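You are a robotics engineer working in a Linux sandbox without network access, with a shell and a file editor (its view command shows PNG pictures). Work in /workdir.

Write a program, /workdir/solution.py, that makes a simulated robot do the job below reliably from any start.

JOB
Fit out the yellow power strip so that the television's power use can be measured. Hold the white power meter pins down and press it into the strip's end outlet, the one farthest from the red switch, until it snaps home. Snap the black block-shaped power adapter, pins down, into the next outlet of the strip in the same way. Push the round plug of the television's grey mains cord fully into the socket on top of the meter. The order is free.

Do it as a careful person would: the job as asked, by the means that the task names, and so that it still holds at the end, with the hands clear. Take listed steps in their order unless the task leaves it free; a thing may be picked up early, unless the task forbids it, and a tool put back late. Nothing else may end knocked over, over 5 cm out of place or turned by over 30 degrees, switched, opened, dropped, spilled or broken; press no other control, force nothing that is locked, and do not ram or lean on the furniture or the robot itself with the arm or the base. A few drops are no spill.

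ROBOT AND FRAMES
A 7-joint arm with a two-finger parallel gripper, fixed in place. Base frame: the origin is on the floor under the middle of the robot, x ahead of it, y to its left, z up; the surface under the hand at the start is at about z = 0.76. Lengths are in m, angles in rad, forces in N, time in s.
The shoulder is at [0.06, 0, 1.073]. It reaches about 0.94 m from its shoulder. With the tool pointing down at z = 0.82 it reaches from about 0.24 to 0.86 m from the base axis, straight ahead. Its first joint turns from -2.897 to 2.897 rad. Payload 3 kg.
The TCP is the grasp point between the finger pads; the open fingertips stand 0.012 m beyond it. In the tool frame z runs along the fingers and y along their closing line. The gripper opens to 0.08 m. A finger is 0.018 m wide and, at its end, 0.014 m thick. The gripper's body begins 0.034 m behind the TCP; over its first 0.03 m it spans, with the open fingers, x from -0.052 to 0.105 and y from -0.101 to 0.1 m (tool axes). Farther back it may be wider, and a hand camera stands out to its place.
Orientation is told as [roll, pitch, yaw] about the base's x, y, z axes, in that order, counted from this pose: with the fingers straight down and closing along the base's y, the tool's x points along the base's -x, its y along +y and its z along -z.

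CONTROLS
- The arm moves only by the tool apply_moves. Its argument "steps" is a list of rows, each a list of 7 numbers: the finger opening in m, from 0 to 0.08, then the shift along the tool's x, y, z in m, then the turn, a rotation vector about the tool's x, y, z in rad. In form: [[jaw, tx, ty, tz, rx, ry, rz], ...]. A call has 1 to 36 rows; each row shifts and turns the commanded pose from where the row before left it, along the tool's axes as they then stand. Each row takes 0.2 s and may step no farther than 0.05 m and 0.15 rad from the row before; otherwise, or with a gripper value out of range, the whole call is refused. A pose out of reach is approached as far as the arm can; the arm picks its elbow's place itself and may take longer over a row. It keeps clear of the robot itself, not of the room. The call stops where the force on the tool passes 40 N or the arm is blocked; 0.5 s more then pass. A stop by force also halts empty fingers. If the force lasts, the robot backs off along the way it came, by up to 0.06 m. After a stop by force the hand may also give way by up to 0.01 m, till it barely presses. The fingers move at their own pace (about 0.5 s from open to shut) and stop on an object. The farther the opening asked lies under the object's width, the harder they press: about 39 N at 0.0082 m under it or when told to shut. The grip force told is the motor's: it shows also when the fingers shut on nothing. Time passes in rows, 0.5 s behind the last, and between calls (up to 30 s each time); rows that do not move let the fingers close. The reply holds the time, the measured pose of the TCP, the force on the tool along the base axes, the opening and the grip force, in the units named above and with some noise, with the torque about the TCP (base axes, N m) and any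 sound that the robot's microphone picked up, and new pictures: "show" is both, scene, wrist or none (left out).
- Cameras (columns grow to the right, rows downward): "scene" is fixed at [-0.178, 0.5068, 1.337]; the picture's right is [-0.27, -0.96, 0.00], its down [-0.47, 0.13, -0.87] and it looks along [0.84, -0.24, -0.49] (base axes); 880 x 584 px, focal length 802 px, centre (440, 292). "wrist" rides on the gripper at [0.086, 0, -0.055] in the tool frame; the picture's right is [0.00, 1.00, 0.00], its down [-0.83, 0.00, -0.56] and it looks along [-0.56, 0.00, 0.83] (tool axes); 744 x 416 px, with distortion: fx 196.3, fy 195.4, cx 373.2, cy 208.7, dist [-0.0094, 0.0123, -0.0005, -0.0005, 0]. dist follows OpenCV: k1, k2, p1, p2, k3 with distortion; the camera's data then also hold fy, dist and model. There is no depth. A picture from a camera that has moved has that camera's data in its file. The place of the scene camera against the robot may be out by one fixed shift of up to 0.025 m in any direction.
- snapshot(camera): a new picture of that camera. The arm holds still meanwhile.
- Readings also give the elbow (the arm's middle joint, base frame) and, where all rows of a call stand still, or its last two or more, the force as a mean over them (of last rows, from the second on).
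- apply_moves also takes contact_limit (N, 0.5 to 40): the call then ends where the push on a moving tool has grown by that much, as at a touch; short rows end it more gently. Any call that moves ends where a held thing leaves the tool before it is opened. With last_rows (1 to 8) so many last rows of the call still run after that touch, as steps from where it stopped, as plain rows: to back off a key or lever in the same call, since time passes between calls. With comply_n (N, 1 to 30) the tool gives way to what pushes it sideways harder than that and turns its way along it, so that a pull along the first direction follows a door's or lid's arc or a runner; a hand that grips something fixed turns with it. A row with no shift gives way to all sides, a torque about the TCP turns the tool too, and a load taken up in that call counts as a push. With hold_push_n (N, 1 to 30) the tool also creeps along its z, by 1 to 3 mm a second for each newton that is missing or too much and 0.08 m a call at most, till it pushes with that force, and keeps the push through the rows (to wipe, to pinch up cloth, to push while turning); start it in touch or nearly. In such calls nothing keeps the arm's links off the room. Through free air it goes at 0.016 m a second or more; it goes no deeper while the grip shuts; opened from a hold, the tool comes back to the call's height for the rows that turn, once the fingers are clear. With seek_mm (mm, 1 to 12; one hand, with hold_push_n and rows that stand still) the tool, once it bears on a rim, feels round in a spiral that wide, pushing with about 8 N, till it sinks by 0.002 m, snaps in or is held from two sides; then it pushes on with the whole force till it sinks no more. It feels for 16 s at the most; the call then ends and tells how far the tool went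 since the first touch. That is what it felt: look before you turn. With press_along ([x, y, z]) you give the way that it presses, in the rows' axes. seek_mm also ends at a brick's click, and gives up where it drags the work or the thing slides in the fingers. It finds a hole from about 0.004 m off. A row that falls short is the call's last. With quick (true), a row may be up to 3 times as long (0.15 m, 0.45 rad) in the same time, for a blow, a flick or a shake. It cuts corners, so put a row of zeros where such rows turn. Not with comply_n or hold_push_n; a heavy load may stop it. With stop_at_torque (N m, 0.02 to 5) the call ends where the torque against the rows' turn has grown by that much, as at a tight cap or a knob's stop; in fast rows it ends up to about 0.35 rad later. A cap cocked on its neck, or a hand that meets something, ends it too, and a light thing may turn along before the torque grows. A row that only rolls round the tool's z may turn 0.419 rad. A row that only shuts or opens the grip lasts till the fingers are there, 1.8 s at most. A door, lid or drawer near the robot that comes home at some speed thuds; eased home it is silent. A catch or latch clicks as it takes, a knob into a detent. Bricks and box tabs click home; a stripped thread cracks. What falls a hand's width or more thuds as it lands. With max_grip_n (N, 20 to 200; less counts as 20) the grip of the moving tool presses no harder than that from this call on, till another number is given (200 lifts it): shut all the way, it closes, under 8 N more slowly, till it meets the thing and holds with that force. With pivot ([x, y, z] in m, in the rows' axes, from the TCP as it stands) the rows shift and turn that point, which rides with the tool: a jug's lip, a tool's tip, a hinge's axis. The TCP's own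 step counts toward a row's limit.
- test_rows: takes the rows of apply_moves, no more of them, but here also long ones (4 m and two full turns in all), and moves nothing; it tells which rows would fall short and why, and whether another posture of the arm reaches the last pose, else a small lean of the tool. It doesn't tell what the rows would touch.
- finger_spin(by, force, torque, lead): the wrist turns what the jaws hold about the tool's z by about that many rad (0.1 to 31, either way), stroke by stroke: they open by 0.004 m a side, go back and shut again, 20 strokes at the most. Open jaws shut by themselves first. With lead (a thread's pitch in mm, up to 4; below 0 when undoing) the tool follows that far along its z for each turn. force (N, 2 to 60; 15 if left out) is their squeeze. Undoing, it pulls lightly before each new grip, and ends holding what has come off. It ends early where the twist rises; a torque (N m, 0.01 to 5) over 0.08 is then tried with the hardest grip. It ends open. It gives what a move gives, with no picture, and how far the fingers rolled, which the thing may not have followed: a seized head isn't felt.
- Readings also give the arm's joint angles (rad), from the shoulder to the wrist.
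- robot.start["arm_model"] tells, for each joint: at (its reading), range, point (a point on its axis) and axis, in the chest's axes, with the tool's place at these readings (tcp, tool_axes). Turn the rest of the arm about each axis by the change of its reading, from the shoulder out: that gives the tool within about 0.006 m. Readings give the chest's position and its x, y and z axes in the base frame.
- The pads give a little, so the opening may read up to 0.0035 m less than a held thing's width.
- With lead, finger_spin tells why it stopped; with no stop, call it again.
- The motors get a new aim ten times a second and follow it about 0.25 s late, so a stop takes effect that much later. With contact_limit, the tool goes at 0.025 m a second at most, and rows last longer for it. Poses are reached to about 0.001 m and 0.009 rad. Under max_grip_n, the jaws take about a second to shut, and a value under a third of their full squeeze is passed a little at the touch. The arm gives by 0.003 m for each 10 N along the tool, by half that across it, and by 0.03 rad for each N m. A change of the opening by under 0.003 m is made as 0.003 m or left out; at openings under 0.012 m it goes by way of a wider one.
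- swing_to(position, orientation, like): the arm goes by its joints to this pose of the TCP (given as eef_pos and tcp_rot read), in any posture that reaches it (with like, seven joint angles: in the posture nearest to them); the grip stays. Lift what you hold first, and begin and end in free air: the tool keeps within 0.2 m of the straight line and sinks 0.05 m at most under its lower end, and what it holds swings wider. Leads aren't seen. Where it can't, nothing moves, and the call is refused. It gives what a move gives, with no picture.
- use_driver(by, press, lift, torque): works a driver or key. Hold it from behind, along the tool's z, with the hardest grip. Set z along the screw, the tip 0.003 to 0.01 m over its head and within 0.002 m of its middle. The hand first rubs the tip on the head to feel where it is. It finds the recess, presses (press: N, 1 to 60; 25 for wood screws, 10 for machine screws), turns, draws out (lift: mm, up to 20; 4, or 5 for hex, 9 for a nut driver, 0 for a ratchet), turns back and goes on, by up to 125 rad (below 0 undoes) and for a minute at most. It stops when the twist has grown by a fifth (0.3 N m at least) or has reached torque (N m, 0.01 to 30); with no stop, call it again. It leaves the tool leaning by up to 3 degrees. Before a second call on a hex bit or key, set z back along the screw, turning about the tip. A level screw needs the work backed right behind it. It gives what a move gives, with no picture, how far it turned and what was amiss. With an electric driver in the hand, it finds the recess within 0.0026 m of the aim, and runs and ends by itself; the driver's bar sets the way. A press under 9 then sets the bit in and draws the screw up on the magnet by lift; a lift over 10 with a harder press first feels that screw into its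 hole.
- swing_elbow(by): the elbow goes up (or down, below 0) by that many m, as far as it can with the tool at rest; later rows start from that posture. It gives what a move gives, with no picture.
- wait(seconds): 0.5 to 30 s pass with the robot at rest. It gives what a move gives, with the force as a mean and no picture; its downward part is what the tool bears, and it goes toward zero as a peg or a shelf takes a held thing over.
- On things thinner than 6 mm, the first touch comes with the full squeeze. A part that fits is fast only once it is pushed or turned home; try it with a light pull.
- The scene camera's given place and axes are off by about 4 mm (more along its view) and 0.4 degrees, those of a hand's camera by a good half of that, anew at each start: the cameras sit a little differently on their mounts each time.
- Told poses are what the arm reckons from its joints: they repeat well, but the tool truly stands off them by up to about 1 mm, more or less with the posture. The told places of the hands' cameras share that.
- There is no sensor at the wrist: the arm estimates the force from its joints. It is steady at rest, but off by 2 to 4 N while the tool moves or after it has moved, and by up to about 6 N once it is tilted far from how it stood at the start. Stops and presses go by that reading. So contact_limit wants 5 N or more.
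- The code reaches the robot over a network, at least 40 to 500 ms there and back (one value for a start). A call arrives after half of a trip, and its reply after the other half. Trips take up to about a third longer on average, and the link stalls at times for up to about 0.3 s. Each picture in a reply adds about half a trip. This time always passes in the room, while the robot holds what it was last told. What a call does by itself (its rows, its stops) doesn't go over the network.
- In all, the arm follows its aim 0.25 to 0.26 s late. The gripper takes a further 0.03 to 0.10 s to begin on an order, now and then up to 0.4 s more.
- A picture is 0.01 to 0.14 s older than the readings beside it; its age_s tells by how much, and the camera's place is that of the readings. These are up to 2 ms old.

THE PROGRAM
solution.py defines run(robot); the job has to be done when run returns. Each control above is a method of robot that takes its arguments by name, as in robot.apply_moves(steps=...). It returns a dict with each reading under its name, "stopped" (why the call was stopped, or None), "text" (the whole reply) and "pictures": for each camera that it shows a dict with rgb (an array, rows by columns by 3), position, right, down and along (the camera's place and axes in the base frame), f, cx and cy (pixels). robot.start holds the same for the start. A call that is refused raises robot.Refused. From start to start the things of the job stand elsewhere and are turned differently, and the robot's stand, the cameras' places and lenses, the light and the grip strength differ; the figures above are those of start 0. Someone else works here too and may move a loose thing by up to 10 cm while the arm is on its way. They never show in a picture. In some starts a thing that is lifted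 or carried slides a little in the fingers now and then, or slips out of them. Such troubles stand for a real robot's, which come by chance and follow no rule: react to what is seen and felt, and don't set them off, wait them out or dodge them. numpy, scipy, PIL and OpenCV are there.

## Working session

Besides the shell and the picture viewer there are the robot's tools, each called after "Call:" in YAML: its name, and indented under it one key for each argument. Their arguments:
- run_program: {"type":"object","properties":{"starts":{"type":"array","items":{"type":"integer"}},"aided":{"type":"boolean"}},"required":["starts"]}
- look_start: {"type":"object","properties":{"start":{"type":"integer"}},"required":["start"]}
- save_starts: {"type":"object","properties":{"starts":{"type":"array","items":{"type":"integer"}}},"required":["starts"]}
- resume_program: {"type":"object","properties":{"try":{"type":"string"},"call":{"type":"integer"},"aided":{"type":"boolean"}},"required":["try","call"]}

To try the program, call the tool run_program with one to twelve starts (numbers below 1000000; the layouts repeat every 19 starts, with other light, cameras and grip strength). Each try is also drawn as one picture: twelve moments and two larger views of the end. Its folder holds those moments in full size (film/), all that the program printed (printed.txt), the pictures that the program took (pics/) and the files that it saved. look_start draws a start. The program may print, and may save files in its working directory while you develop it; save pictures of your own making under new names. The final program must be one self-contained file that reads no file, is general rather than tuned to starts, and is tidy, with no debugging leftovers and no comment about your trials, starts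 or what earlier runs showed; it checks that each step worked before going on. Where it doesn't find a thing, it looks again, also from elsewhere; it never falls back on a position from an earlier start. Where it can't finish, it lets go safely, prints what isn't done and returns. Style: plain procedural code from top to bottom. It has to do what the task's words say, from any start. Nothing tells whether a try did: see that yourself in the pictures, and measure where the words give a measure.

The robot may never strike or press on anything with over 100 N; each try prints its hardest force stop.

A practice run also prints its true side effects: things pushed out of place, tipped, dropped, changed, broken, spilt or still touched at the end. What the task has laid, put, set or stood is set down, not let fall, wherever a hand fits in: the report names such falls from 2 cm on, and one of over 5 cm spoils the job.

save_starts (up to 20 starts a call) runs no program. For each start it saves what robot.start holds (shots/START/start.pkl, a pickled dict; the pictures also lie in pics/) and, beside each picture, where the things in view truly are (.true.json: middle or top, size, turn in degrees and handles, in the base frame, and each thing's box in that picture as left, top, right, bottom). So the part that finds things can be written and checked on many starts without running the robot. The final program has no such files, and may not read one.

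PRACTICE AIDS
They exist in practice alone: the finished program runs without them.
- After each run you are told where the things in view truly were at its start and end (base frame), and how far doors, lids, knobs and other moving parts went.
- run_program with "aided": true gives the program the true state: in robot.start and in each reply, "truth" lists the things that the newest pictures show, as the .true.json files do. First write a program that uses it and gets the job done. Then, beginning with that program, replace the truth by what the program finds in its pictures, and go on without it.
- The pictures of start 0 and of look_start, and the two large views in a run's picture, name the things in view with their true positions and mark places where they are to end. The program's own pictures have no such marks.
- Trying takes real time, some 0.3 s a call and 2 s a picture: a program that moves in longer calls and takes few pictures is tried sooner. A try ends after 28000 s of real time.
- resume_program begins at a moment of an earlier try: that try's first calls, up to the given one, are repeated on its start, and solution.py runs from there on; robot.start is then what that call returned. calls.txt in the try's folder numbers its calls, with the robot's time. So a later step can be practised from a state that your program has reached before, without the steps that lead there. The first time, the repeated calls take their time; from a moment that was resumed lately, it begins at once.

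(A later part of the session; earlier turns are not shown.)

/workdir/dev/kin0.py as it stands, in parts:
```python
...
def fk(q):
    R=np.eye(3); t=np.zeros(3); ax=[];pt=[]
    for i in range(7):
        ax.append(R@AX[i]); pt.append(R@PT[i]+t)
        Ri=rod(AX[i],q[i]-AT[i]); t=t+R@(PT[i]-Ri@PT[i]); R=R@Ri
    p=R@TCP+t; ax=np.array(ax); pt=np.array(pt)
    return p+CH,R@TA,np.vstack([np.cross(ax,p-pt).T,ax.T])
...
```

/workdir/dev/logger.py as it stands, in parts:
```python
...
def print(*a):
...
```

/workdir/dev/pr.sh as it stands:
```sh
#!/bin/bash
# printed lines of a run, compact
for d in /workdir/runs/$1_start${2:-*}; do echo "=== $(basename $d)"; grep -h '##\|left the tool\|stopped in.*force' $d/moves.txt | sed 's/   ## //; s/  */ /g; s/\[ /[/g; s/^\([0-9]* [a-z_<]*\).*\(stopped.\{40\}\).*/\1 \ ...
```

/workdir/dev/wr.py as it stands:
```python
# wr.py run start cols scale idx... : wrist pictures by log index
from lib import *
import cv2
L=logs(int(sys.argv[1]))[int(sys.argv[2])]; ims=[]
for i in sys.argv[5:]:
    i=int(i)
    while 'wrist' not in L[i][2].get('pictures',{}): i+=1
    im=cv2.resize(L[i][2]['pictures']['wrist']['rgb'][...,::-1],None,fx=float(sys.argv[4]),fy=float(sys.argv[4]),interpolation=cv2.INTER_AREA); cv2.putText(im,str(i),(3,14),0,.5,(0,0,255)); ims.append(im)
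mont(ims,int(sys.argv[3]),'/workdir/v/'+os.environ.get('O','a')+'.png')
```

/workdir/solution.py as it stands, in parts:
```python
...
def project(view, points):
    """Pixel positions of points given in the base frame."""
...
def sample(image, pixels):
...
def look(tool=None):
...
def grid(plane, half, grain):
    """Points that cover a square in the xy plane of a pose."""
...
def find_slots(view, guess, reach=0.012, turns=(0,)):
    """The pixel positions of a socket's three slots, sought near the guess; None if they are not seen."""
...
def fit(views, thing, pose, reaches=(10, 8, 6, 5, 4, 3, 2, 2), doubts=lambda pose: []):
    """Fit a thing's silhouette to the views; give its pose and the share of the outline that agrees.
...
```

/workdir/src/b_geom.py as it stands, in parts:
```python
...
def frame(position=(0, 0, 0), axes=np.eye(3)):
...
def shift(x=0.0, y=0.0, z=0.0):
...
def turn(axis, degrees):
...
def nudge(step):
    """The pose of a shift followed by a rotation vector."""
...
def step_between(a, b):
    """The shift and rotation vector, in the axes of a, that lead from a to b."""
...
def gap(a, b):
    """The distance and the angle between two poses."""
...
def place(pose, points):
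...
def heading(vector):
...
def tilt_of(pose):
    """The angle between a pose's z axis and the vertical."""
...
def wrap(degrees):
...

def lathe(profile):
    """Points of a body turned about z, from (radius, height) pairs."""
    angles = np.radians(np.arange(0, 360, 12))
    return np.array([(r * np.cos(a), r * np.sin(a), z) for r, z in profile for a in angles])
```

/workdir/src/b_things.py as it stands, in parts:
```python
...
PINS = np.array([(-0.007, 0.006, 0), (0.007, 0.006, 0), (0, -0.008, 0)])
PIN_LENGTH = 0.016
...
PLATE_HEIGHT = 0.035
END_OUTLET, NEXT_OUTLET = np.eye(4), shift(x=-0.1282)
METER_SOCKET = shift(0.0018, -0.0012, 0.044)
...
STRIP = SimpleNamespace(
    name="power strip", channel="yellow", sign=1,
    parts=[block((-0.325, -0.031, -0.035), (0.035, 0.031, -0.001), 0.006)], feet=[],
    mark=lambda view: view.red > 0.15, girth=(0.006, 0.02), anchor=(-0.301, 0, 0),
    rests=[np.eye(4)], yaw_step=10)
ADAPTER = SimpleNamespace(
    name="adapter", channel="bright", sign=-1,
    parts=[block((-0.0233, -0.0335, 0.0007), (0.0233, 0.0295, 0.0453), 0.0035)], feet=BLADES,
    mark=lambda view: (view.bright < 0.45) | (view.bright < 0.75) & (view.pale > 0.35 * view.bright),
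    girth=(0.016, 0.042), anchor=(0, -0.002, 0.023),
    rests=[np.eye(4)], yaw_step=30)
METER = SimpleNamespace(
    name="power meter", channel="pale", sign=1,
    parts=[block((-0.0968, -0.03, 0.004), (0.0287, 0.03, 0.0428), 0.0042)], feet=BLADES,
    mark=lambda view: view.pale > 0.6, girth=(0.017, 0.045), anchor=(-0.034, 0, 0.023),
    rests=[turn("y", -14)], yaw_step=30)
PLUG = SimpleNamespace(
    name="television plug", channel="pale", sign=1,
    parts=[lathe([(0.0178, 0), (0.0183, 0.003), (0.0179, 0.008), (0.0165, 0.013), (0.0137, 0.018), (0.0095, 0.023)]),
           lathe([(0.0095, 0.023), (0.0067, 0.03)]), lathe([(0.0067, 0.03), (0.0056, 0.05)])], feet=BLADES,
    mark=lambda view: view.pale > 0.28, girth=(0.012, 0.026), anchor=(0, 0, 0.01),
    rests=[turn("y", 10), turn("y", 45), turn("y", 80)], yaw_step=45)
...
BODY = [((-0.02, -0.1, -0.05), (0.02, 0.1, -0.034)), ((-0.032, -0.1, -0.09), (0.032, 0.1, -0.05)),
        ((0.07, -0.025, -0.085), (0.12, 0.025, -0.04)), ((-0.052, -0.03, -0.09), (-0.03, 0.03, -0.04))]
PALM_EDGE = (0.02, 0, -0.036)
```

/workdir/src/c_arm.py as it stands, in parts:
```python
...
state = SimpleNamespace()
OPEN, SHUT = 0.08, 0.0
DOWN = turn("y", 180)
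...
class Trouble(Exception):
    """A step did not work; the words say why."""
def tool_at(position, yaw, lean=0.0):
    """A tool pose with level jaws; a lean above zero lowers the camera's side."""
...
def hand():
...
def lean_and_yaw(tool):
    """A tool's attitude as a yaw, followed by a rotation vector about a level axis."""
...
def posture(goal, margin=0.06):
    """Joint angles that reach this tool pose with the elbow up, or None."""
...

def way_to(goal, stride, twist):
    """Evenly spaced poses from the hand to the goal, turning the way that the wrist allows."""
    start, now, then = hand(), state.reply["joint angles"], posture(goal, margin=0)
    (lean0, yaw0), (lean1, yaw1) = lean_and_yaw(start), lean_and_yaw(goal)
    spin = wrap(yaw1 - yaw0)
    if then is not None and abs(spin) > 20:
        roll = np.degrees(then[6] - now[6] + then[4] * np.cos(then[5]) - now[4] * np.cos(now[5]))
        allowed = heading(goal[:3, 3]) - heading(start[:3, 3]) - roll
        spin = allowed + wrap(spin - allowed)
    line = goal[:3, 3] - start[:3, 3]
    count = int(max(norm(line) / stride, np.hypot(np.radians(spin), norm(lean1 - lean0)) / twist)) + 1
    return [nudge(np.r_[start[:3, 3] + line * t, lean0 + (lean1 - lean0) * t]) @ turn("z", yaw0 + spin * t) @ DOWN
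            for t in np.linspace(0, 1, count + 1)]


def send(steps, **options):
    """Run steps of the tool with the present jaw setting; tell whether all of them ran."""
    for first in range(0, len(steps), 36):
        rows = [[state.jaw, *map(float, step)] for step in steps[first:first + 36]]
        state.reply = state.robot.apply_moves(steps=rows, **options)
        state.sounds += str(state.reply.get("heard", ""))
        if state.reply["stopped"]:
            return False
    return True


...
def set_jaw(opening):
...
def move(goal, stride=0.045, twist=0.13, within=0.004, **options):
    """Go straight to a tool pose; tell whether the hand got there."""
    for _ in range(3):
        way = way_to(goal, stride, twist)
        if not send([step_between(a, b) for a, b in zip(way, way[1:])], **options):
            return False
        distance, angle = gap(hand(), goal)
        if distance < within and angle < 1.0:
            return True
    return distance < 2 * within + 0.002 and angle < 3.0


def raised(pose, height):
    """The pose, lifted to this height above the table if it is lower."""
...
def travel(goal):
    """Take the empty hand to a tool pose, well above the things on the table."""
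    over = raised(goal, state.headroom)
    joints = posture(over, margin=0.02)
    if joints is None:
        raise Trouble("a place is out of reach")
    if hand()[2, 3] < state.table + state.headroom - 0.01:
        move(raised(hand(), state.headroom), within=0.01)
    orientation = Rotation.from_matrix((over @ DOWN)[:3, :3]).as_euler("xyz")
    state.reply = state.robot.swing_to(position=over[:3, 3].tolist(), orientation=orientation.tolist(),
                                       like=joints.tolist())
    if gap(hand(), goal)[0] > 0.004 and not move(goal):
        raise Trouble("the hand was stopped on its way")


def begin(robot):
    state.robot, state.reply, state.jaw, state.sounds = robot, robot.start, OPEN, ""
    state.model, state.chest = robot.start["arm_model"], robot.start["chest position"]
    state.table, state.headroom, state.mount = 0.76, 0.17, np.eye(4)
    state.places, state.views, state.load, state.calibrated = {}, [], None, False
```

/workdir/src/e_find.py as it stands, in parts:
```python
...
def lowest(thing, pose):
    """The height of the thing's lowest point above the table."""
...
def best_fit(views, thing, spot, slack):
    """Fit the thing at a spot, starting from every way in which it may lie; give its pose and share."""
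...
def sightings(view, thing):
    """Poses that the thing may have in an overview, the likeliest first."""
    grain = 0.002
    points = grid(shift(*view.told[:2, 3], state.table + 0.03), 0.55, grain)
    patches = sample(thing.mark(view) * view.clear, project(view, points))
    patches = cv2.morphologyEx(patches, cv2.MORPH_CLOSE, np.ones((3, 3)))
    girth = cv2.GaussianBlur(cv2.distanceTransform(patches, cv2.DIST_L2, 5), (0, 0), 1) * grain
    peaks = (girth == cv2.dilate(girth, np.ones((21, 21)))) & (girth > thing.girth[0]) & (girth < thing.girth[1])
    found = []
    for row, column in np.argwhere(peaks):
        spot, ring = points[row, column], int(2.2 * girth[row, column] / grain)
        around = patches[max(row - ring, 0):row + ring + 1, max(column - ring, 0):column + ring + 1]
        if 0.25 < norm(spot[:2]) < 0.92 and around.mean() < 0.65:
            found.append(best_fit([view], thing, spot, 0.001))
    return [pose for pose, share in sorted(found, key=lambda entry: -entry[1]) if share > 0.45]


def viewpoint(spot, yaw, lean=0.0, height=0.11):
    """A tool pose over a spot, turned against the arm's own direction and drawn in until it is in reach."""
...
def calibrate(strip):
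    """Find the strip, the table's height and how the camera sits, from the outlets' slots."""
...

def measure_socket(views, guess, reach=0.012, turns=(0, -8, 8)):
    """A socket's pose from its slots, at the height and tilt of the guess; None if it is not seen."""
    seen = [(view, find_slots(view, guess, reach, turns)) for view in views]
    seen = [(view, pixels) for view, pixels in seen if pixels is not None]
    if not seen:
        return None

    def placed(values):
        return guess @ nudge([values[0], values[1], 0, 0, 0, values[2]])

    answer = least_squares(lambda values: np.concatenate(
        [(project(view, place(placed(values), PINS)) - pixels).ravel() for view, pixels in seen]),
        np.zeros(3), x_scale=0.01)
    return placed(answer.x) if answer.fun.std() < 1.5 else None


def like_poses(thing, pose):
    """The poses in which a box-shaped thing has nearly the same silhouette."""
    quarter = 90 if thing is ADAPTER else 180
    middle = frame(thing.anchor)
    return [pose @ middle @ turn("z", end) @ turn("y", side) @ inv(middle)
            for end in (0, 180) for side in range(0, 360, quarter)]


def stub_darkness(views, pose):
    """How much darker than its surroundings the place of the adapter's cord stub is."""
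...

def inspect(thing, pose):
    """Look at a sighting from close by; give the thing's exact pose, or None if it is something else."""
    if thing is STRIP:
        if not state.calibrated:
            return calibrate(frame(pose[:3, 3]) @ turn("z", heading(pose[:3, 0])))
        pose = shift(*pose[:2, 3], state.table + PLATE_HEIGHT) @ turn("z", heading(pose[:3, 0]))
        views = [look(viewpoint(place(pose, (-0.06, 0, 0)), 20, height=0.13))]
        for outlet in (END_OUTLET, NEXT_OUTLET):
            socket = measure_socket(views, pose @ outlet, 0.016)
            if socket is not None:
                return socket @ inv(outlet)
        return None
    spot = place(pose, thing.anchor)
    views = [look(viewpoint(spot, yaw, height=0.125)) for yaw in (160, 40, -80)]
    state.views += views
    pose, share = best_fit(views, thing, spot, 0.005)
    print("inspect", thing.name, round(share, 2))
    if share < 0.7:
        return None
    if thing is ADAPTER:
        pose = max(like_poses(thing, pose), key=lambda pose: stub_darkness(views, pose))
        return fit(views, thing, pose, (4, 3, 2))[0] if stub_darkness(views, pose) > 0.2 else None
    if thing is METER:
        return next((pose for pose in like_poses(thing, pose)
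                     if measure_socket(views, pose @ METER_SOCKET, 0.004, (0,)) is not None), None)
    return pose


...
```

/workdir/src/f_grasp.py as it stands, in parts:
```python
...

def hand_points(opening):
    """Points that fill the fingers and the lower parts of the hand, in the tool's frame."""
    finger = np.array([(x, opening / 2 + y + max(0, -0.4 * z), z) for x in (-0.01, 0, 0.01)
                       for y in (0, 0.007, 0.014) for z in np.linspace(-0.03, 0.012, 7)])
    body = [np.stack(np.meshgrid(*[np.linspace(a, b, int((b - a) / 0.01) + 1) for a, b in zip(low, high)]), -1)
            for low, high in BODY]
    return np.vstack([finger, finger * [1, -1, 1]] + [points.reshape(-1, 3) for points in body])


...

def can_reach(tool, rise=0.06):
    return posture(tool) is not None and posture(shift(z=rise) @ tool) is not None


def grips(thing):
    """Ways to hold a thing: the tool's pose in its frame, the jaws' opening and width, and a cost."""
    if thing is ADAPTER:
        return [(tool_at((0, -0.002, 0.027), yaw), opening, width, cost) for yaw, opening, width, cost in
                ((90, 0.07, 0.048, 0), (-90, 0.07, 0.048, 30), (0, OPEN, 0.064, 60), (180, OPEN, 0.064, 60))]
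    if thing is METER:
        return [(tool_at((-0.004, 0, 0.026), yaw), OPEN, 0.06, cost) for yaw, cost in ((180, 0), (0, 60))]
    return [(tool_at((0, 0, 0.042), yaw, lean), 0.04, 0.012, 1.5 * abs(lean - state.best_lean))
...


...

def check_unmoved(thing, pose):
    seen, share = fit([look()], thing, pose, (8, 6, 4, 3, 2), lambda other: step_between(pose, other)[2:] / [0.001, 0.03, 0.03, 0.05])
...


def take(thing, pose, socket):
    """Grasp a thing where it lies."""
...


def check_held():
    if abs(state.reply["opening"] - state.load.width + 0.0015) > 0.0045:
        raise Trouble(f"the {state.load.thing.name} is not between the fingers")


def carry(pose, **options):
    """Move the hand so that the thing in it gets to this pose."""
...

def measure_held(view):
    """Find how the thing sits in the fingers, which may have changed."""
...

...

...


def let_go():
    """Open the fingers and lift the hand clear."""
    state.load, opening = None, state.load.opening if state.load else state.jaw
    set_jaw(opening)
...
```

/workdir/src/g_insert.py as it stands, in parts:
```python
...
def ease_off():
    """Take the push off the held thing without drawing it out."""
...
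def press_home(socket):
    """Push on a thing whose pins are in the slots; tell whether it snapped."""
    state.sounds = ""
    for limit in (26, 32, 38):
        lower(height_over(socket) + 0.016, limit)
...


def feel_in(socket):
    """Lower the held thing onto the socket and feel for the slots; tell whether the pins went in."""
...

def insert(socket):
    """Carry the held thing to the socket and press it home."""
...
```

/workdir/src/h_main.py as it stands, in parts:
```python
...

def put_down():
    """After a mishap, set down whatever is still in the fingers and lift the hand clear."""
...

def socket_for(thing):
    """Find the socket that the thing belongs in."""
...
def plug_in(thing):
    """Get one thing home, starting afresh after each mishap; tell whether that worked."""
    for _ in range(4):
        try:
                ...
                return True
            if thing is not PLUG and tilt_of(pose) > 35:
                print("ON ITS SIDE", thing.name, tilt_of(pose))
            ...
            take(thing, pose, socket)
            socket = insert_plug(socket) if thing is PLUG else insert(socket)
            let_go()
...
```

View /workdir/v/a.png

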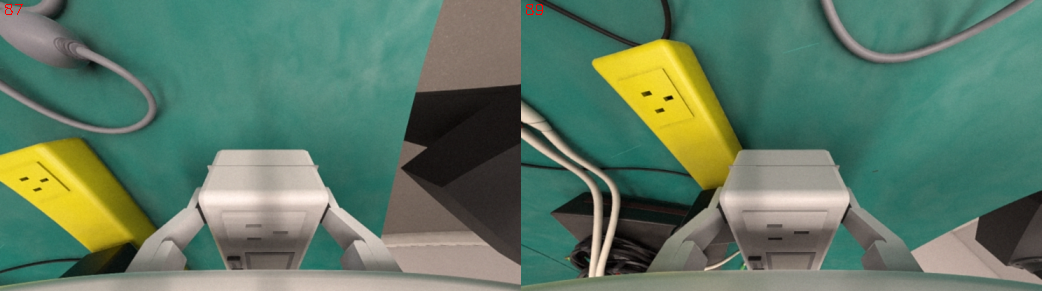

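View /workdir/v/b.png

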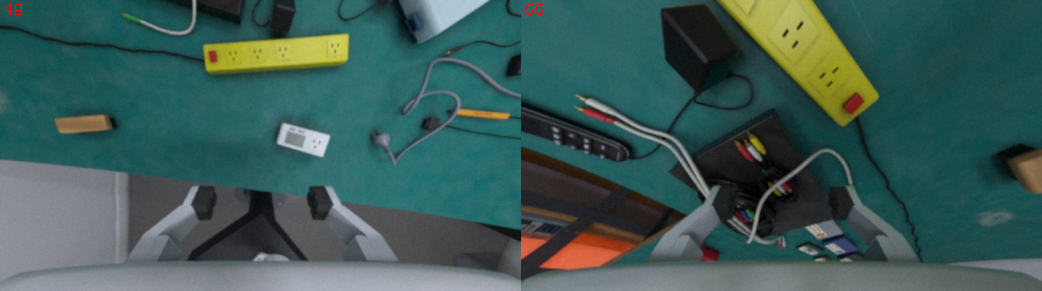

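```bash
cd /workdir
python3 - <<'E'
import re
def sub(f,a,b,cnt=1):
    s=open(f).read(); assert a in s,(f,a); open(f,'w').write(s.replace(a,b))
def between(f,a,b,new):
    s=open(f).read(); i=s.index(a); j=s.index(b,i) if b else len(s); open(f,'w').write(s[:i]+new+s[j:])
f='src/b_geom.py'
sub(f,'def lathe(','''def lattice(low, high, grain=0.01):
    """Points that fill a box."""
    ticks = [np.linspace(a, b, int((b - a) / grain) + 2) for a, b in zip(low, high)]
    return np.stack(np.meshgrid(*ticks), -1).reshape(-1, 3)


def lathe(''')
f='src/b_things.py'
sub(f,"END_OUTLET, NEXT_OUTLET = np.eye(4), shift(x=-0.1282)","END_OUTLET, NEXT_OUTLET, LAST_OUTLET = np.eye(4), shift(x=-0.1282), shift(x=-0.2514)")
sub(f,"rests=[np.eye(4)], yaw_step=30)","""rests=[np.eye(4), turn("x", 90), turn("y", 90), turn("x", 35), turn("y", 35)], yaw_step=36)""")
sub(f,"""rests=[turn("y", -14)], yaw_step=30)""","""rests=[turn("y", -14), turn("x", 90), turn("x", 180), turn("x", 35), turn("y", 90)], yaw_step=36)""")
f='src/c_arm.py'
between(f,"def way_to(","def send(",'''def way_between(start, goal, stride=0.045, twist=0.13):
    """Evenly spaced tool poses from near the hand to the goal, turning the way that the wrist allows."""
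    (lean0, yaw0), (lean1, yaw1) = lean_and_yaw(start), lean_and_yaw(goal)
    spin, now = wrap(yaw1 - yaw0), state.reply["joint angles"]
    then = posture(goal, margin=0) if abs(spin) > 20 else None
    if then is not None:
        roll = np.degrees(then[6] - now[6] + then[4] * np.cos(then[5]) - now[4] * np.cos(now[5]))
        allowed = heading(goal[:3, 3]) - heading(start[:3, 3]) - roll
        spin = allowed + wrap(spin - allowed)
    line = goal[:3, 3] - start[:3, 3]
    count = int(max(norm(line) / stride, np.hypot(np.radians(spin), norm(lean1 - lean0)) / twist)) + 1
    return [nudge(np.r_[start[:3, 3] + line * t, lean0 + (lean1 - lean0) * t]) @ turn("z", yaw0 + spin * t) @ DOWN
            for t in np.linspace(0, 1, count + 1)]


''')
sub(f,"way = way_to(goal, stride, twist)","way = way_between(hand(), goal, stride, twist)")
between(f,"    state.reply = state.robot.swing_to","def begin(",'''    try:
        state.reply = state.robot.swing_to(position=over[:3, 3].tolist(), orientation=orientation.tolist(),
                                           like=joints.tolist())
    except state.robot.Refused:
        move(over)
    if gap(hand(), goal)[0] > 0.004 and not move(goal):
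        raise Trouble("the hand was stopped on its way")


''')
f='src/e_find.py'
sub(f,"0.25 < norm(spot[:2]) < 0.92","0.3 < norm(spot[:2]) < 0.95")
between(f,"def measure_socket(","def like_poses(",'''def measure_sockets(views, guess, sockets, reach=0.012, turns=(0, -8, 8)):
    """Correct the place and yaw of a thing by the slots of its sockets; None if none is seen."""
    seen = [(view, place(socket, PINS), find_slots(view, guess @ socket, reach, turns))
            for view in views for socket in sockets]
    seen = [entry for entry in seen if entry[2] is not None]
    if not seen:
        return None

    def placed(values):
        return guess @ nudge([values[0], values[1], 0, 0, 0, values[2]])

    answer = least_squares(lambda values: np.concatenate(
        [(project(view, place(placed(values), slots)) - pixels).ravel() for view, slots, pixels in seen]),
        np.zeros(3), x_scale=0.01)
    return placed(answer.x) if answer.fun.std() < 1.5 else None


''')
between(f,"def inspect(",None,'''def inspect_strip(pose):
    """Look at the strip from close by; give its exact pose, or None if it is not there."""
    pose = shift(*pose[:2, 3], state.table + PLATE_HEIGHT) @ turn("z", heading(pose[:3, 0]))
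    if not state.calibrated:
        return calibrate(pose)
    view = look(viewpoint(place(pose, (-0.08, 0, 0)), 20, height=0.14))
    state.views.append(view)
    return measure_sockets([view], pose, (END_OUTLET, NEXT_OUTLET, LAST_OUTLET), 0.016)


def inspect(thing, pose):
    """Look at a sighting from close by; give the thing's exact pose, or None if it is something else."""
    if thing is STRIP:
        return inspect_strip(pose)
    spot = place(pose, thing.anchor)
    views = [look(viewpoint(spot, yaw, height=0.125)) for yaw in (160, 40, -80)]
    state.views += views
    pose, share = best_fit(views, thing, spot, 0.008)
    print("inspect", thing.name, round(share, 2), np.round(place(pose, thing.anchor), 3), round(tilt_of(pose)))
    if share < 0.6:
        return None
    if thing is ADAPTER:
        pose = max(like_poses(thing, pose), key=lambda pose: stub_darkness(views, pose))
        print("stub", sorted(np.round([stub_darkness(views, other) for other in like_poses(thing, pose)], 2).tolist())[-3:])
        return fit(views, thing, pose, (4, 3, 2))[0] if stub_darkness(views, pose) > 0.15 else None
    if thing is METER:
        for other in like_poses(thing, pose):
            facing = [view for view in views if (inv(other @ METER_SOCKET) @ view.told)[2, 3] > 0.03]
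            if measure_sockets(facing, other, [METER_SOCKET], 0.004, (0,)) is not None:
                return other
        return None
    return pose


def find(thing):
    """Seek a thing from one overview after another and note where it is."""
    near = state.places.get(thing.name, state.places.get(STRIP.name, hand()))[:3, 3]
    for swing, radius in ((0, 0.52), (-20, 0.45), (15, 0.66), (-40, 0.6), (40, 0.45), (-5, 0.6), (-70, 0.5), (70, 0.5)):
        azimuth = heading(near) + swing
        try:
            overview = look(tool_at(place(turn("z", azimuth), (radius, 0, state.table + 0.32)), azimuth + 180, -25))
            for guess in sightings(overview, thing)[:2]:
                state.views = [overview]
                pose = inspect(thing, guess)
                if pose is not None:
                    state.places[thing.name] = pose
                    return pose
        except Trouble as trouble:
            print(f"Looking from elsewhere: {trouble}.")
    raise Trouble(f"the {thing.name} was not found")


''')
f='src/f_grasp.py'
between(f,"def hand_points(","def can_reach(",'''def bounds(thing):
    points = np.vstack(thing.parts)
    return points.min(axis=0), points.max(axis=0)


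def hand_points(opening):
    """Points that fill the fingers, and points that fill the lower parts of the hand, in the tool's frame."""
    finger = np.array([(x, opening / 2 + y + max(0, -0.4 * z), z) for x in (-0.01, 0, 0.01)
                       for y in (0, 0.007, 0.014) for z in np.linspace(-0.03, 0.012, 7)])
    return np.vstack([finger, finger * [1, -1, 1]]), BODY


def crowding(points, thing, margin=0.004):
    """How many of these points may lie in something; infinite if one lies in the table or a known thing.

    A point counts as free where some view shows the bare table behind it. The given thing is left out.
    """
    if points[:, 2].min() < state.table + margin:
        return np.inf
    points = points[points[:, 2] < state.table + 0.11]
    free = np.zeros(len(points), bool)
    for other in (STRIP, ADAPTER, METER, PLUG):
        if other.name in state.places:
            local, (low, high) = place(inv(state.places[other.name]), points), bounds(other)
            inside = np.all((local > low - margin) & (local < high + margin), axis=1)
            if other is thing:
                free |= inside
            elif other is not PLUG and inside.any():
                return np.inf
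    for view in state.views if len(points) else []:
        pixels = project(view, points)[:, None]
        free |= sample(view.table * view.clear, pixels)[:, 0] > 0
        free |= (sample(view.yellow, pixels)[:, 0] > 0.4) & (points[:, 2] > state.table + 0.04)
    return np.sum(~free)


def hand_crowding(tool, opening, thing):
    """The crowding of the open hand as it is lowered to this pose."""
    fingers, body = (place(tool, points) for points in hand_points(opening))
    return crowding(np.vstack([body, fingers, fingers + [0, 0, 0.02], fingers + [0, 0, 0.04]]), thing)


''')
between(f,"def grips(","def check_unmoved(",'''def grip(tool, width, cost=0):
    """A way to hold a thing: the tool's pose in the thing's frame, the width between the pads, and a cost."""
    return SimpleNamespace(tool=tool, width=width, opening=min(width + 0.026, OPEN), cost=cost)


def pressing_grips(thing):
    """The grips in which a thing can be pressed into a socket."""
    if thing is ADAPTER:
        return [grip(tool_at((0, -0.002, 0.027), yaw, lean), width, cost + 2 * abs(lean)) for lean in (0, -20, 20)
                for yaw, width, cost in ((90, 0.048, 0), (-90, 0.048, 30), (0, 0.064, 60), (180, 0.064, 60))]
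    if thing is METER:
        return [grip(tool_at((-0.004, 0, 0.026), yaw, lean), 0.06, cost + 2 * abs(lean)) for lean in (0, -15, 15)
                for yaw, cost in ((180, 0), (0, 100))]
    return [grip(tool_at((0, 0, 0.042), yaw, lean), 0.012, 1.5 * abs(lean - state.best_lean))
            for yaw in range(0, 360, 10) for lean in (0, 10, 20, 30, 40)]


def turning_grips(thing):
    """Grips from all round the adapter or the meter that keep off its pins and keys."""
    low, high = bounds(thing)
    middle, inner, grips = (low + high) / 2, (high - low) / 2 - 0.014, []
    for axis, width in ((0, 0.048), (1, 0.064)) if thing is ADAPTER else ((1, 0.06), (2, 0.04)):
        for angle in np.radians(np.arange(0, 360, 11.25)):
            back = np.roll([0, np.cos(angle), np.sin(angle)], axis)
            point = middle + np.clip(0.08 * back, -inner, inner)
            if axis == 2:
                point[0] = low[0] + 0.009
            for across in (np.eye(3)[axis], -np.eye(3)[axis]) if axis < 2 or back[0] < 0.01 else ():
                grips.append(grip(frame(point, np.transpose([np.cross(back, across), across, -back])), width))
    return grips


def grip_cost(thing, pose, way):
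    """How awkward it is to hold the thing in this way where it has this pose."""
    tool = pose @ way.tool
    lean = tilt_of(tool @ DOWN)
    if lean > 62:
        return np.inf
    return way.cost + hand_crowding(tool, way.opening, thing) + lean ** 2 / 40 + 150 * abs(tool[2, 1])


def usable_grips(thing, pose, grips):
    """Those of the grips, with their costs, that the hand can take where the thing lies; the best first."""
    costs = [grip_cost(thing, pose, way) for way in grips]
    for index in np.argsort(costs):
        if np.isfinite(costs[index]) and can_reach(pose @ grips[index].tool):
            yield grips[index], costs[index]


''')
between(f,"def take(","def check_held(",'''def take(thing, pose, way):
    """Grasp a thing where it lies."""
    tool = pose @ way.tool
    print("take", thing.name, "yaw", np.round(lean_and_yaw(tool)[1]), "lean", round(tilt_of(tool @ DOWN)), "theta", round(tilt_of(way.tool @ DOWN)), "crowd", hand_crowding(tool, way.opening, thing))
    state.jaw = way.opening
    travel(shift(z=0.07) @ tool)
    check_unmoved(thing, pose)
    if not move(tool, within=0.0012, contact_limit=12):
        raise Trouble(f"the hand met something on its way to the {thing.name}")
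    check_unmoved(thing, pose)
    set_jaw(SHUT)
    state.load = SimpleNamespace(thing=thing, held=inv(way.tool), way=way, taken=pose)
    check_held()


''')
sub(f,"state.load.width","state.load.way.width")
sub(f,"def measure_held(",'''def transport(pose):
    """Carry the held thing to a pose, lifting it no higher on the way than it takes to clear things."""
    load, tool = state.load, pose @ inv(state.load.held)
    base = max(hand()[2, 3], tool[2, 3]) - state.table
    way = way_between(raised(hand(), base), raised(tool, base), 0.015, 0.1)
    shape = np.vstack([lattice(*bounds(load.thing)), *load.thing.feet])
    points = np.vstack([place(step @ load.held, shape) for step in way])
    least = max(0, state.table + 0.03 - points[:, 2].min())
    rise = min(least + np.arange(0, 0.1, 0.01),
               key=lambda rise: crowding(points + [0, 0, rise], load.thing, 0.005) + 1000 * rise)
    print("transport rise", round(rise, 3), [crowding(points + [0, 0, least + r], load.thing, 0.005) for r in np.arange(0, 0.1, 0.02)])
    for stop in (raised(hand(), base + rise), raised(tool, base + rise), tool):
        if gap(hand(), stop)[0] > 0.004 or gap(hand(), stop)[1] > 2:
            carry(stop @ load.held)


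def measure_held(''')
sub(f,"state.load.opening if","state.load.way.opening if")
s=open(f).read()+'''def free_spot(thing, near, room=0.09):
    """A place on the bare table, in easy reach and close to the given point, with room round it."""
    grain = 0.005
    points = grid(shift(near[0], near[1], state.table + 0.01), 0.4, grain)
    local, (low, high) = place(inv(state.places[thing.name]), points), bounds(thing)
    free = np.all((local > low - 0.025) & (local < high + 0.025), axis=2)
    for view in state.views:
        free |= sample(view.table * view.clear, project(view, points)) > 0
    space = cv2.distanceTransform(cv2.medianBlur(free.astype(np.uint8), 3), cv2.DIST_L2, 5) * grain
    cost = (norm(points[..., :2] - near[:2], axis=2) + 6 * np.maximum(room - space, 0)
            + 3 * np.maximum(abs(norm(points[..., :2], axis=2) - 0.6) - 0.1, 0))
    return points.reshape(-1, 3)[cost.argmin()]


def resting(thing, spot, attitude):
    """The pose of a thing that rests on the table at this spot."""
    pose = frame(spot) @ attitude @ inv(frame(thing.anchor))
    return shift(z=-lowest(thing, pose)) @ pose


def set_down(pose):
    """Lower the held thing onto the table at this pose."""
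    transport(shift(z=0.015) @ pose)
    move(shift(z=-0.008) @ pose @ inv(state.load.held), stride=0.003, contact_limit=5)


def turn_over(thing, pose, socket):
    """Set a thing that lies awkwardly down again, a step nearer to standing on its pins."""
    spot = free_spot(thing, place(pose, thing.anchor))
    outward = np.r_[spot[:2] / norm(spot[:2]), 0]
    if thing is ADAPTER:
        stages = [(0, np.eye(4)), (1, turn("x", 90)), (1, turn("y", 90)), (1, turn("y", -90)), (2, turn("x", 180))]
    else:
        stages = [(0, turn("y", -14)), (1, turn("y", 90)), (2, turn("x", 90)), (2, turn("x", -90)), (2, turn("x", 180))]
    options = []
    for way, cost in usable_grips(thing, pose, turning_grips(thing)):
        for steps_left, attitude in stages:
            for yaw in range(0, 360, 30):
                goal = resting(thing, spot, turn("z", yaw) @ attitude)
                next_side = goal[:3, 2] if steps_left == 1 else -goal[:3, 0]
                facing = -goal[:3, 0] @ socket[:3, 0] if steps_left == 0 else next_side @ outward
                spin = abs(wrap(lean_and_yaw(goal @ way.tool)[1] - lean_and_yaw(pose @ way.tool)[1]))
                options.append((cost + grip_cost(thing, goal, way) + 400 * steps_left + 50 * facing + spin / 5, way, goal))
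    for cost, way, goal in sorted(options, key=lambda option: option[0]):
        if np.isfinite(cost) and can_reach(goal @ way.tool):
            print("turn over", round(cost), round(tilt_of(pose)), "->", round(tilt_of(goal)), np.round(spot, 3), "lean", round(tilt_of(goal @ way.tool @ DOWN)))
            take(thing, pose, way)
            set_down(goal)
            let_go()
            state.places[thing.name] = goal
            return
    raise Trouble(f"there is no way to take hold of the {thing.name}")


'''
open(f,'w').write(s)
f='src/b_things.py'
between(f,"BODY = ","PALM_EDGE",'''BODY = np.vstack([lattice((-0.02, -0.1, -0.05), (0.02, 0.1, -0.034), 0.012),
                  lattice((-0.032, -0.1, -0.09), (0.032, 0.1, -0.05), 0.015),
                  lattice((-0.052, -0.03, -0.09), (-0.03, 0.03, -0.038)),
                  place(shift(0.086, 0, -0.055) @ turn("y", -34), lattice((-0.02, -0.02, -0.038), (0.02, 0.02, 0.002)))])
''')
f='src/g_insert.py'
sub(f,"for limit in (26, 32, 38):","for limit in (31, 35, 38):")
between(f,"def insert(",None,'''def take_aim(socket):
    """From a place with a view of both, measure the held thing and the socket again; give the socket."""
    load = state.load
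    over = socket @ shift(z=PIN_LENGTH + 0.012)
    if load.thing is ADAPTER:
        stand, marks = over, [inv(NEXT_OUTLET) @ outlet for outlet in (END_OUTLET, LAST_OUTLET)]
    elif load.thing is METER:
        side = np.sign((inv(socket) @ load.taken)[1, 3])
        stand, marks = over @ shift(0.01, 0.08 * side), [np.eye(4)]
    else:
        toward_camera = (over @ inv(load.held))[:3, 0] * [1, 1, 0]
        stand, marks = frame(-0.05 * toward_camera / norm(toward_camera)) @ over, [np.eye(4)]
    transport(stand)
    view = look()
    measure_held(view)
    seen = measure_sockets([view], socket, marks)
    if seen is None:
        raise Trouble("the socket is no longer where it was")
    print("socket", np.round(step_between(socket, seen) * [1e3, 1e3, 1e3, 57.3, 57.3, 57.3], 1))
    return seen


def insert(socket):
    """Carry the held thing to the socket and press it home; give the socket's pose."""
    for _ in range(3):
        socket = take_aim(socket)
        over = socket @ shift(z=PIN_LENGTH + 0.012)
        carry(over)
        if feel_in(socket):
            press_home(socket)
            return socket
        ease_off()
        carry(over)
    raise Trouble(f"the pins of the {state.load.thing.name} do not find the slots")


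''')
f='src/h_main.py'
between(f,"def put_down(","def socket_for(",'''def put_back():
    """After a mishap, set whatever is still in the fingers down where it was taken and lift the hand clear."""
    load = state.load
    try:
        if load is not None and gap(hand() @ load.held, load.taken)[0] > 0.015:
            check_held()
            ease_off()
            set_down(load.taken)
    except Trouble:
        if load is not None and state.reply["opening"] > load.way.width / 2:
            move(shift(z=-0.2) @ hand(), stride=0.005, contact_limit=5)
    let_go()


''')
between(f,"            if thing is not PLUG and tilt_of","            socket = insert_plug",'''            way = next((way for way, _ in usable_grips(thing, pose, pressing_grips(thing))
                        if thing is PLUG or can_reach(socket @ way.tool)), None)
            if way is None:
                turn_over(thing, pose, socket)
                continue
            take(thing, pose, way)
''')
sub(f,"put_down()","put_back()"); sub(f,"range(4)","range(7)")
E
cat src/*.py dev/d3.py dev/logger.py > solution.py; python3 -c "import solution"
```

```text
(no output)
```

Call:
run_program:
  starts: [2,0,1]
  aided: true

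```text
start 2: the program ran to its end; ended at 449 s after 248 calls; force stops 0; side effects: power meter tipped; picture: runs/017_start2/film.png
truly, at the start (base frame, m): second board outlet middle [0.564, 0.57, 0.794], turned -33.0 degrees; right board outlet middle [0.671, 0.5, 0.794], turned -33.0 degrees; television plug middle [0.629, 0.297, 0.793], turned -51.0 degrees; meter outlet middle [0.498, 0.336, 0.82], turned -52.0 degrees; meter reset key middle [0.487, 0.381, 0.81], slid to -0.0 (shut 0.0, open 0.001); meter mode key middle [0.473, 0.4, 0.804], slid to -0.0 (shut 0.0, open 0.001); power meter middle [0.48, 0.359, 0.782], turned -52.0 degrees; power adapter middle [0.45, 0.506, 0.791], turned -45.0 degrees; power board switch middle [0.418, 0.664, 0.796], turned to 12.0 degrees (shut -12.0, open 12.0); power board middle [0.549, 0.579, 0.777], turned -33.0 degrees
truly, at the end (base frame, m): right board outlet middle [0.672, 0.501, 0.794], turned -33.0 degrees; television plug middle [0.629, 0.297, 0.793], turned -51.0 degrees; meter outlet middle [0.609, 0.405, 0.79], turned -165.0 degrees; power adapter middle [0.563, 0.568, 0.811], turned -33.0 degrees; meter reset key middle [0.65, 0.417, 0.809], slid to -0.0 (shut 0.0, open 0.001); power board middle [0.55, 0.58, 0.777], turned -33.0 degrees; meter mode key middle [0.674, 0.423, 0.809], slid to -0.0 (shut 0.0, open 0.001); power meter middle [0.652, 0.386, 0.79], turned -165.0 degrees; power board switch middle [0.418, 0.664, 0.796], turned to 12.0 degrees (shut -12.0, open 12.0); gamepad plug middle [0.826, 0.521, 0.791], turned -91.0 degrees; gamepad cord middle [0.843, 0.595, 0.767]; phono plug middle [0.788, 0.732, 0.765], turned -31.0 degrees; coiled av lead middle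 [0.515, 0.808, 0.806], turned -53.0 degrees; adapter cord middle [0.845, 0.699, 0.771]; phono plug middle [0.802, 0.75, 0.765], turned -25.0 degrees; console power switch middle [0.933, 0.434, 0.832], slid to 0.012 (shut 0.0, open 0.012)
truly, parts that move: meter reset key slides from 0 (shut) to 1 (open) mm: -0 at the start, -0 to -0 on the way, -0 at the end; meter mode key slides from 0 (shut) to 1 (open) mm: -0 at the start, -0 to -0 on the way, -0 at the end; power board switch turns from -12 (shut) to 12 (open) degrees: 12 at the start, 12 to 12 on the way, 12 at the end; console power switch slides from 0 (shut) to 12 (open) mm: 12 at the start, 12 to 12 on the way, 12 at the end; console reset button slides from 0 (shut) to 3 (open) mm: -0 at the start, -0 to -0 on the way, -0 at the end; universal remote mute key slides from 0 (shut) to 1 (open) mm: -0 at the start, -0 to -0 on the way, -0 at the end; universal remote louder key slides from 0 (shut) to 1 (open) mm: -0 at the start, -0 to -0 on the way, -0 at the end

start 0: the program ran to its end; ended at 1779 s after 769 calls; force stops 0; side effects: power meter tipped; adapter tipped; picture: runs/017_start0/film.png
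truly, at the start (base frame, m): second board outlet middle [0.493, 0.57, 0.794], turned -33.0 degrees; right board outlet middle [0.6, 0.5, 0.794], turned -33.0 degrees; television plug middle [0.625, 0.359, 0.783], turned 152.0 degrees; meter outlet middle [0.427, 0.337, 0.82], turned -52.0 degrees; meter reset key middle [0.416, 0.382, 0.81], slid to -0.0 (shut 0.0, open 0.001); meter mode key middle [0.402, 0.4, 0.804], slid to -0.0 (shut 0.0, open 0.001); power meter middle [0.409, 0.359, 0.782], turned -52.0 degrees; power adapter middle [0.379, 0.506, 0.791], turned -45.0 degrees; power board middle [0.478, 0.579, 0.777], turned -33.0 degrees
truly, at the end (base frame, m): second board outlet middle [0.493, 0.57, 0.794], turned -33.0 degrees; right board outlet middle [0.6, 0.5, 0.794], turned -33.0 degrees; television plug middle [0.625, 0.359, 0.783], turned 152.0 degrees; meter outlet middle [0.447, 0.375, 0.787], turned 147.0 degrees
truly, parts that move: meter reset key slides from 0 (shut) to 1 (open) mm: -0 at the start, -0 to -0 on the way, -0 at the end; meter mode key slides from 0 (shut) to 1 (open) mm: -0 at the start, -0 to -0 on the way, -0 at the end; power board switch turns from -12 (shut) to 12 (open) degrees: 12 at the start, 12 to 12 on the way, 12 at the end; console power switch slides from 0 (shut) to 12 (open) mm: 12 at the start, 12 to 12 on the way, 12 at the end; console reset button slides from 0 (shut) to 3 (open) mm: -0 at the start, -0 to -0 on the way, -0 at the end; television remote power key slides from 0 (shut) to 1 (open) mm: -0 at the start, -0 to -0 on the way, -0 at the end; television remote one key slides from 0 (shut) to 1 (open) mm: -0 at the start, -0 to -0 on the way, -0 at the end; television remote source key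 slides from 0 (shut) to 1 (open) mm: -0 at the start, -0 to -0 on the way, -0 at the end

start 1: the program ran to its end; ended at 463 s after 240 calls; force stops 0; side effects: none; picture: runs/017_start1/film.png
truly, at the start (base frame, m): second board outlet middle [0.493, 0.57, 0.794], turned -33.0 degrees; right board outlet middle [0.6, 0.5, 0.794], turned -33.0 degrees; television plug middle [0.587, 0.216, 0.786], turned -72.0 degrees; meter outlet middle [0.427, 0.336, 0.82], turned -52.0 degrees; meter reset key middle [0.416, 0.381, 0.81], slid to -0.0 (shut 0.0, open 0.001); power meter middle [0.409, 0.359, 0.782], turned -52.0 degrees; meter mode key middle [0.402, 0.4, 0.804], slid to -0.0 (shut 0.0, open 0.001); light pen plug middle [0.732, 0.168, 0.767], turned 45.0 degrees
truly, at the end (base frame, m): television plug middle [0.564, 0.187, 0.784], turned -81.0 degrees; meter outlet middle [0.602, 0.498, 0.838], turned -33.0 degrees; light pen plug middle [0.732, 0.168, 0.767], turned 45.0 degrees; light pen middle [0.828, 0.128, 0.767], turned -45.0 degrees; television mains cord middle [0.865, 0.137, 0.786]; power meter middle [0.571, 0.518, 0.809], turned -33.0 degrees; meter reset key middle [0.576, 0.538, 0.84], slid to -0.0 (shut 0.0, open 0.001); phono plug middle [0.849, 0.312, 0.765], turned 164.0 degrees; meter mode key middle [0.556, 0.551, 0.84], slid to -0.0 (shut 0.0, open 0.001); console reset button middle [0.862, 0.402, 0.831], slid to -0.0 (shut 0.0, open 0.003); power adapter middle [0.491, 0.567, 0.811], turned -33.0 degrees; television remote power key middle [0.938, 0.174, 0.779], slid to -0.0 (shut 0.0, open 0.001); television remote one key middle [0.95, 0.165, 0.779], slid to -0.0 (shut 0.0, open 0.001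); television remote source key middle [0.952, 0.197, 0.779], slid to -0.0 (shut 0.0, open 0.001); television remote two key middle [0.958, 0.178, 0.779], slid to -0.0 (shut 0.0, open 0.001); television remote four key middle [0.962, 0.158, 0.779], slid to -0.0 (shut 0.0, open 0.001)
truly, parts that move: meter reset key slides from 0 (shut) to 1 (open) mm: -0 at the start, -0 to -0 on the way, -0 at the end; meter mode key slides from 0 (shut) to 1 (open) mm: -0 at the start, -0 to -0 on the way, -0 at the end; power board switch turns from -12 (shut) to 12 (open) degrees: 12 at the start, 12 to 12 on the way, 12 at the end; universal remote mute key slides from 0 (shut) to 1 (open) mm: -0 at the start, -0 to -0 on the way, -0 at the end; universal remote louder key slides from 0 (shut) to 1 (open) mm: -0 at the start, -0 to -0 on the way, -0 at the end; console power switch slides from 0 (shut) to 12 (open) mm: 12 at the start, 12 to 12 on the way, 12 at the end; console reset button slides from 0 (shut) to 3 (open) mm: -0 at the start, -0 to -0 on the way, -0 at the end; television remote power key slides from 0 (shut) to 1 (open) mm: -0 at the start, -0 to -0 on the way, -0 at the end
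```

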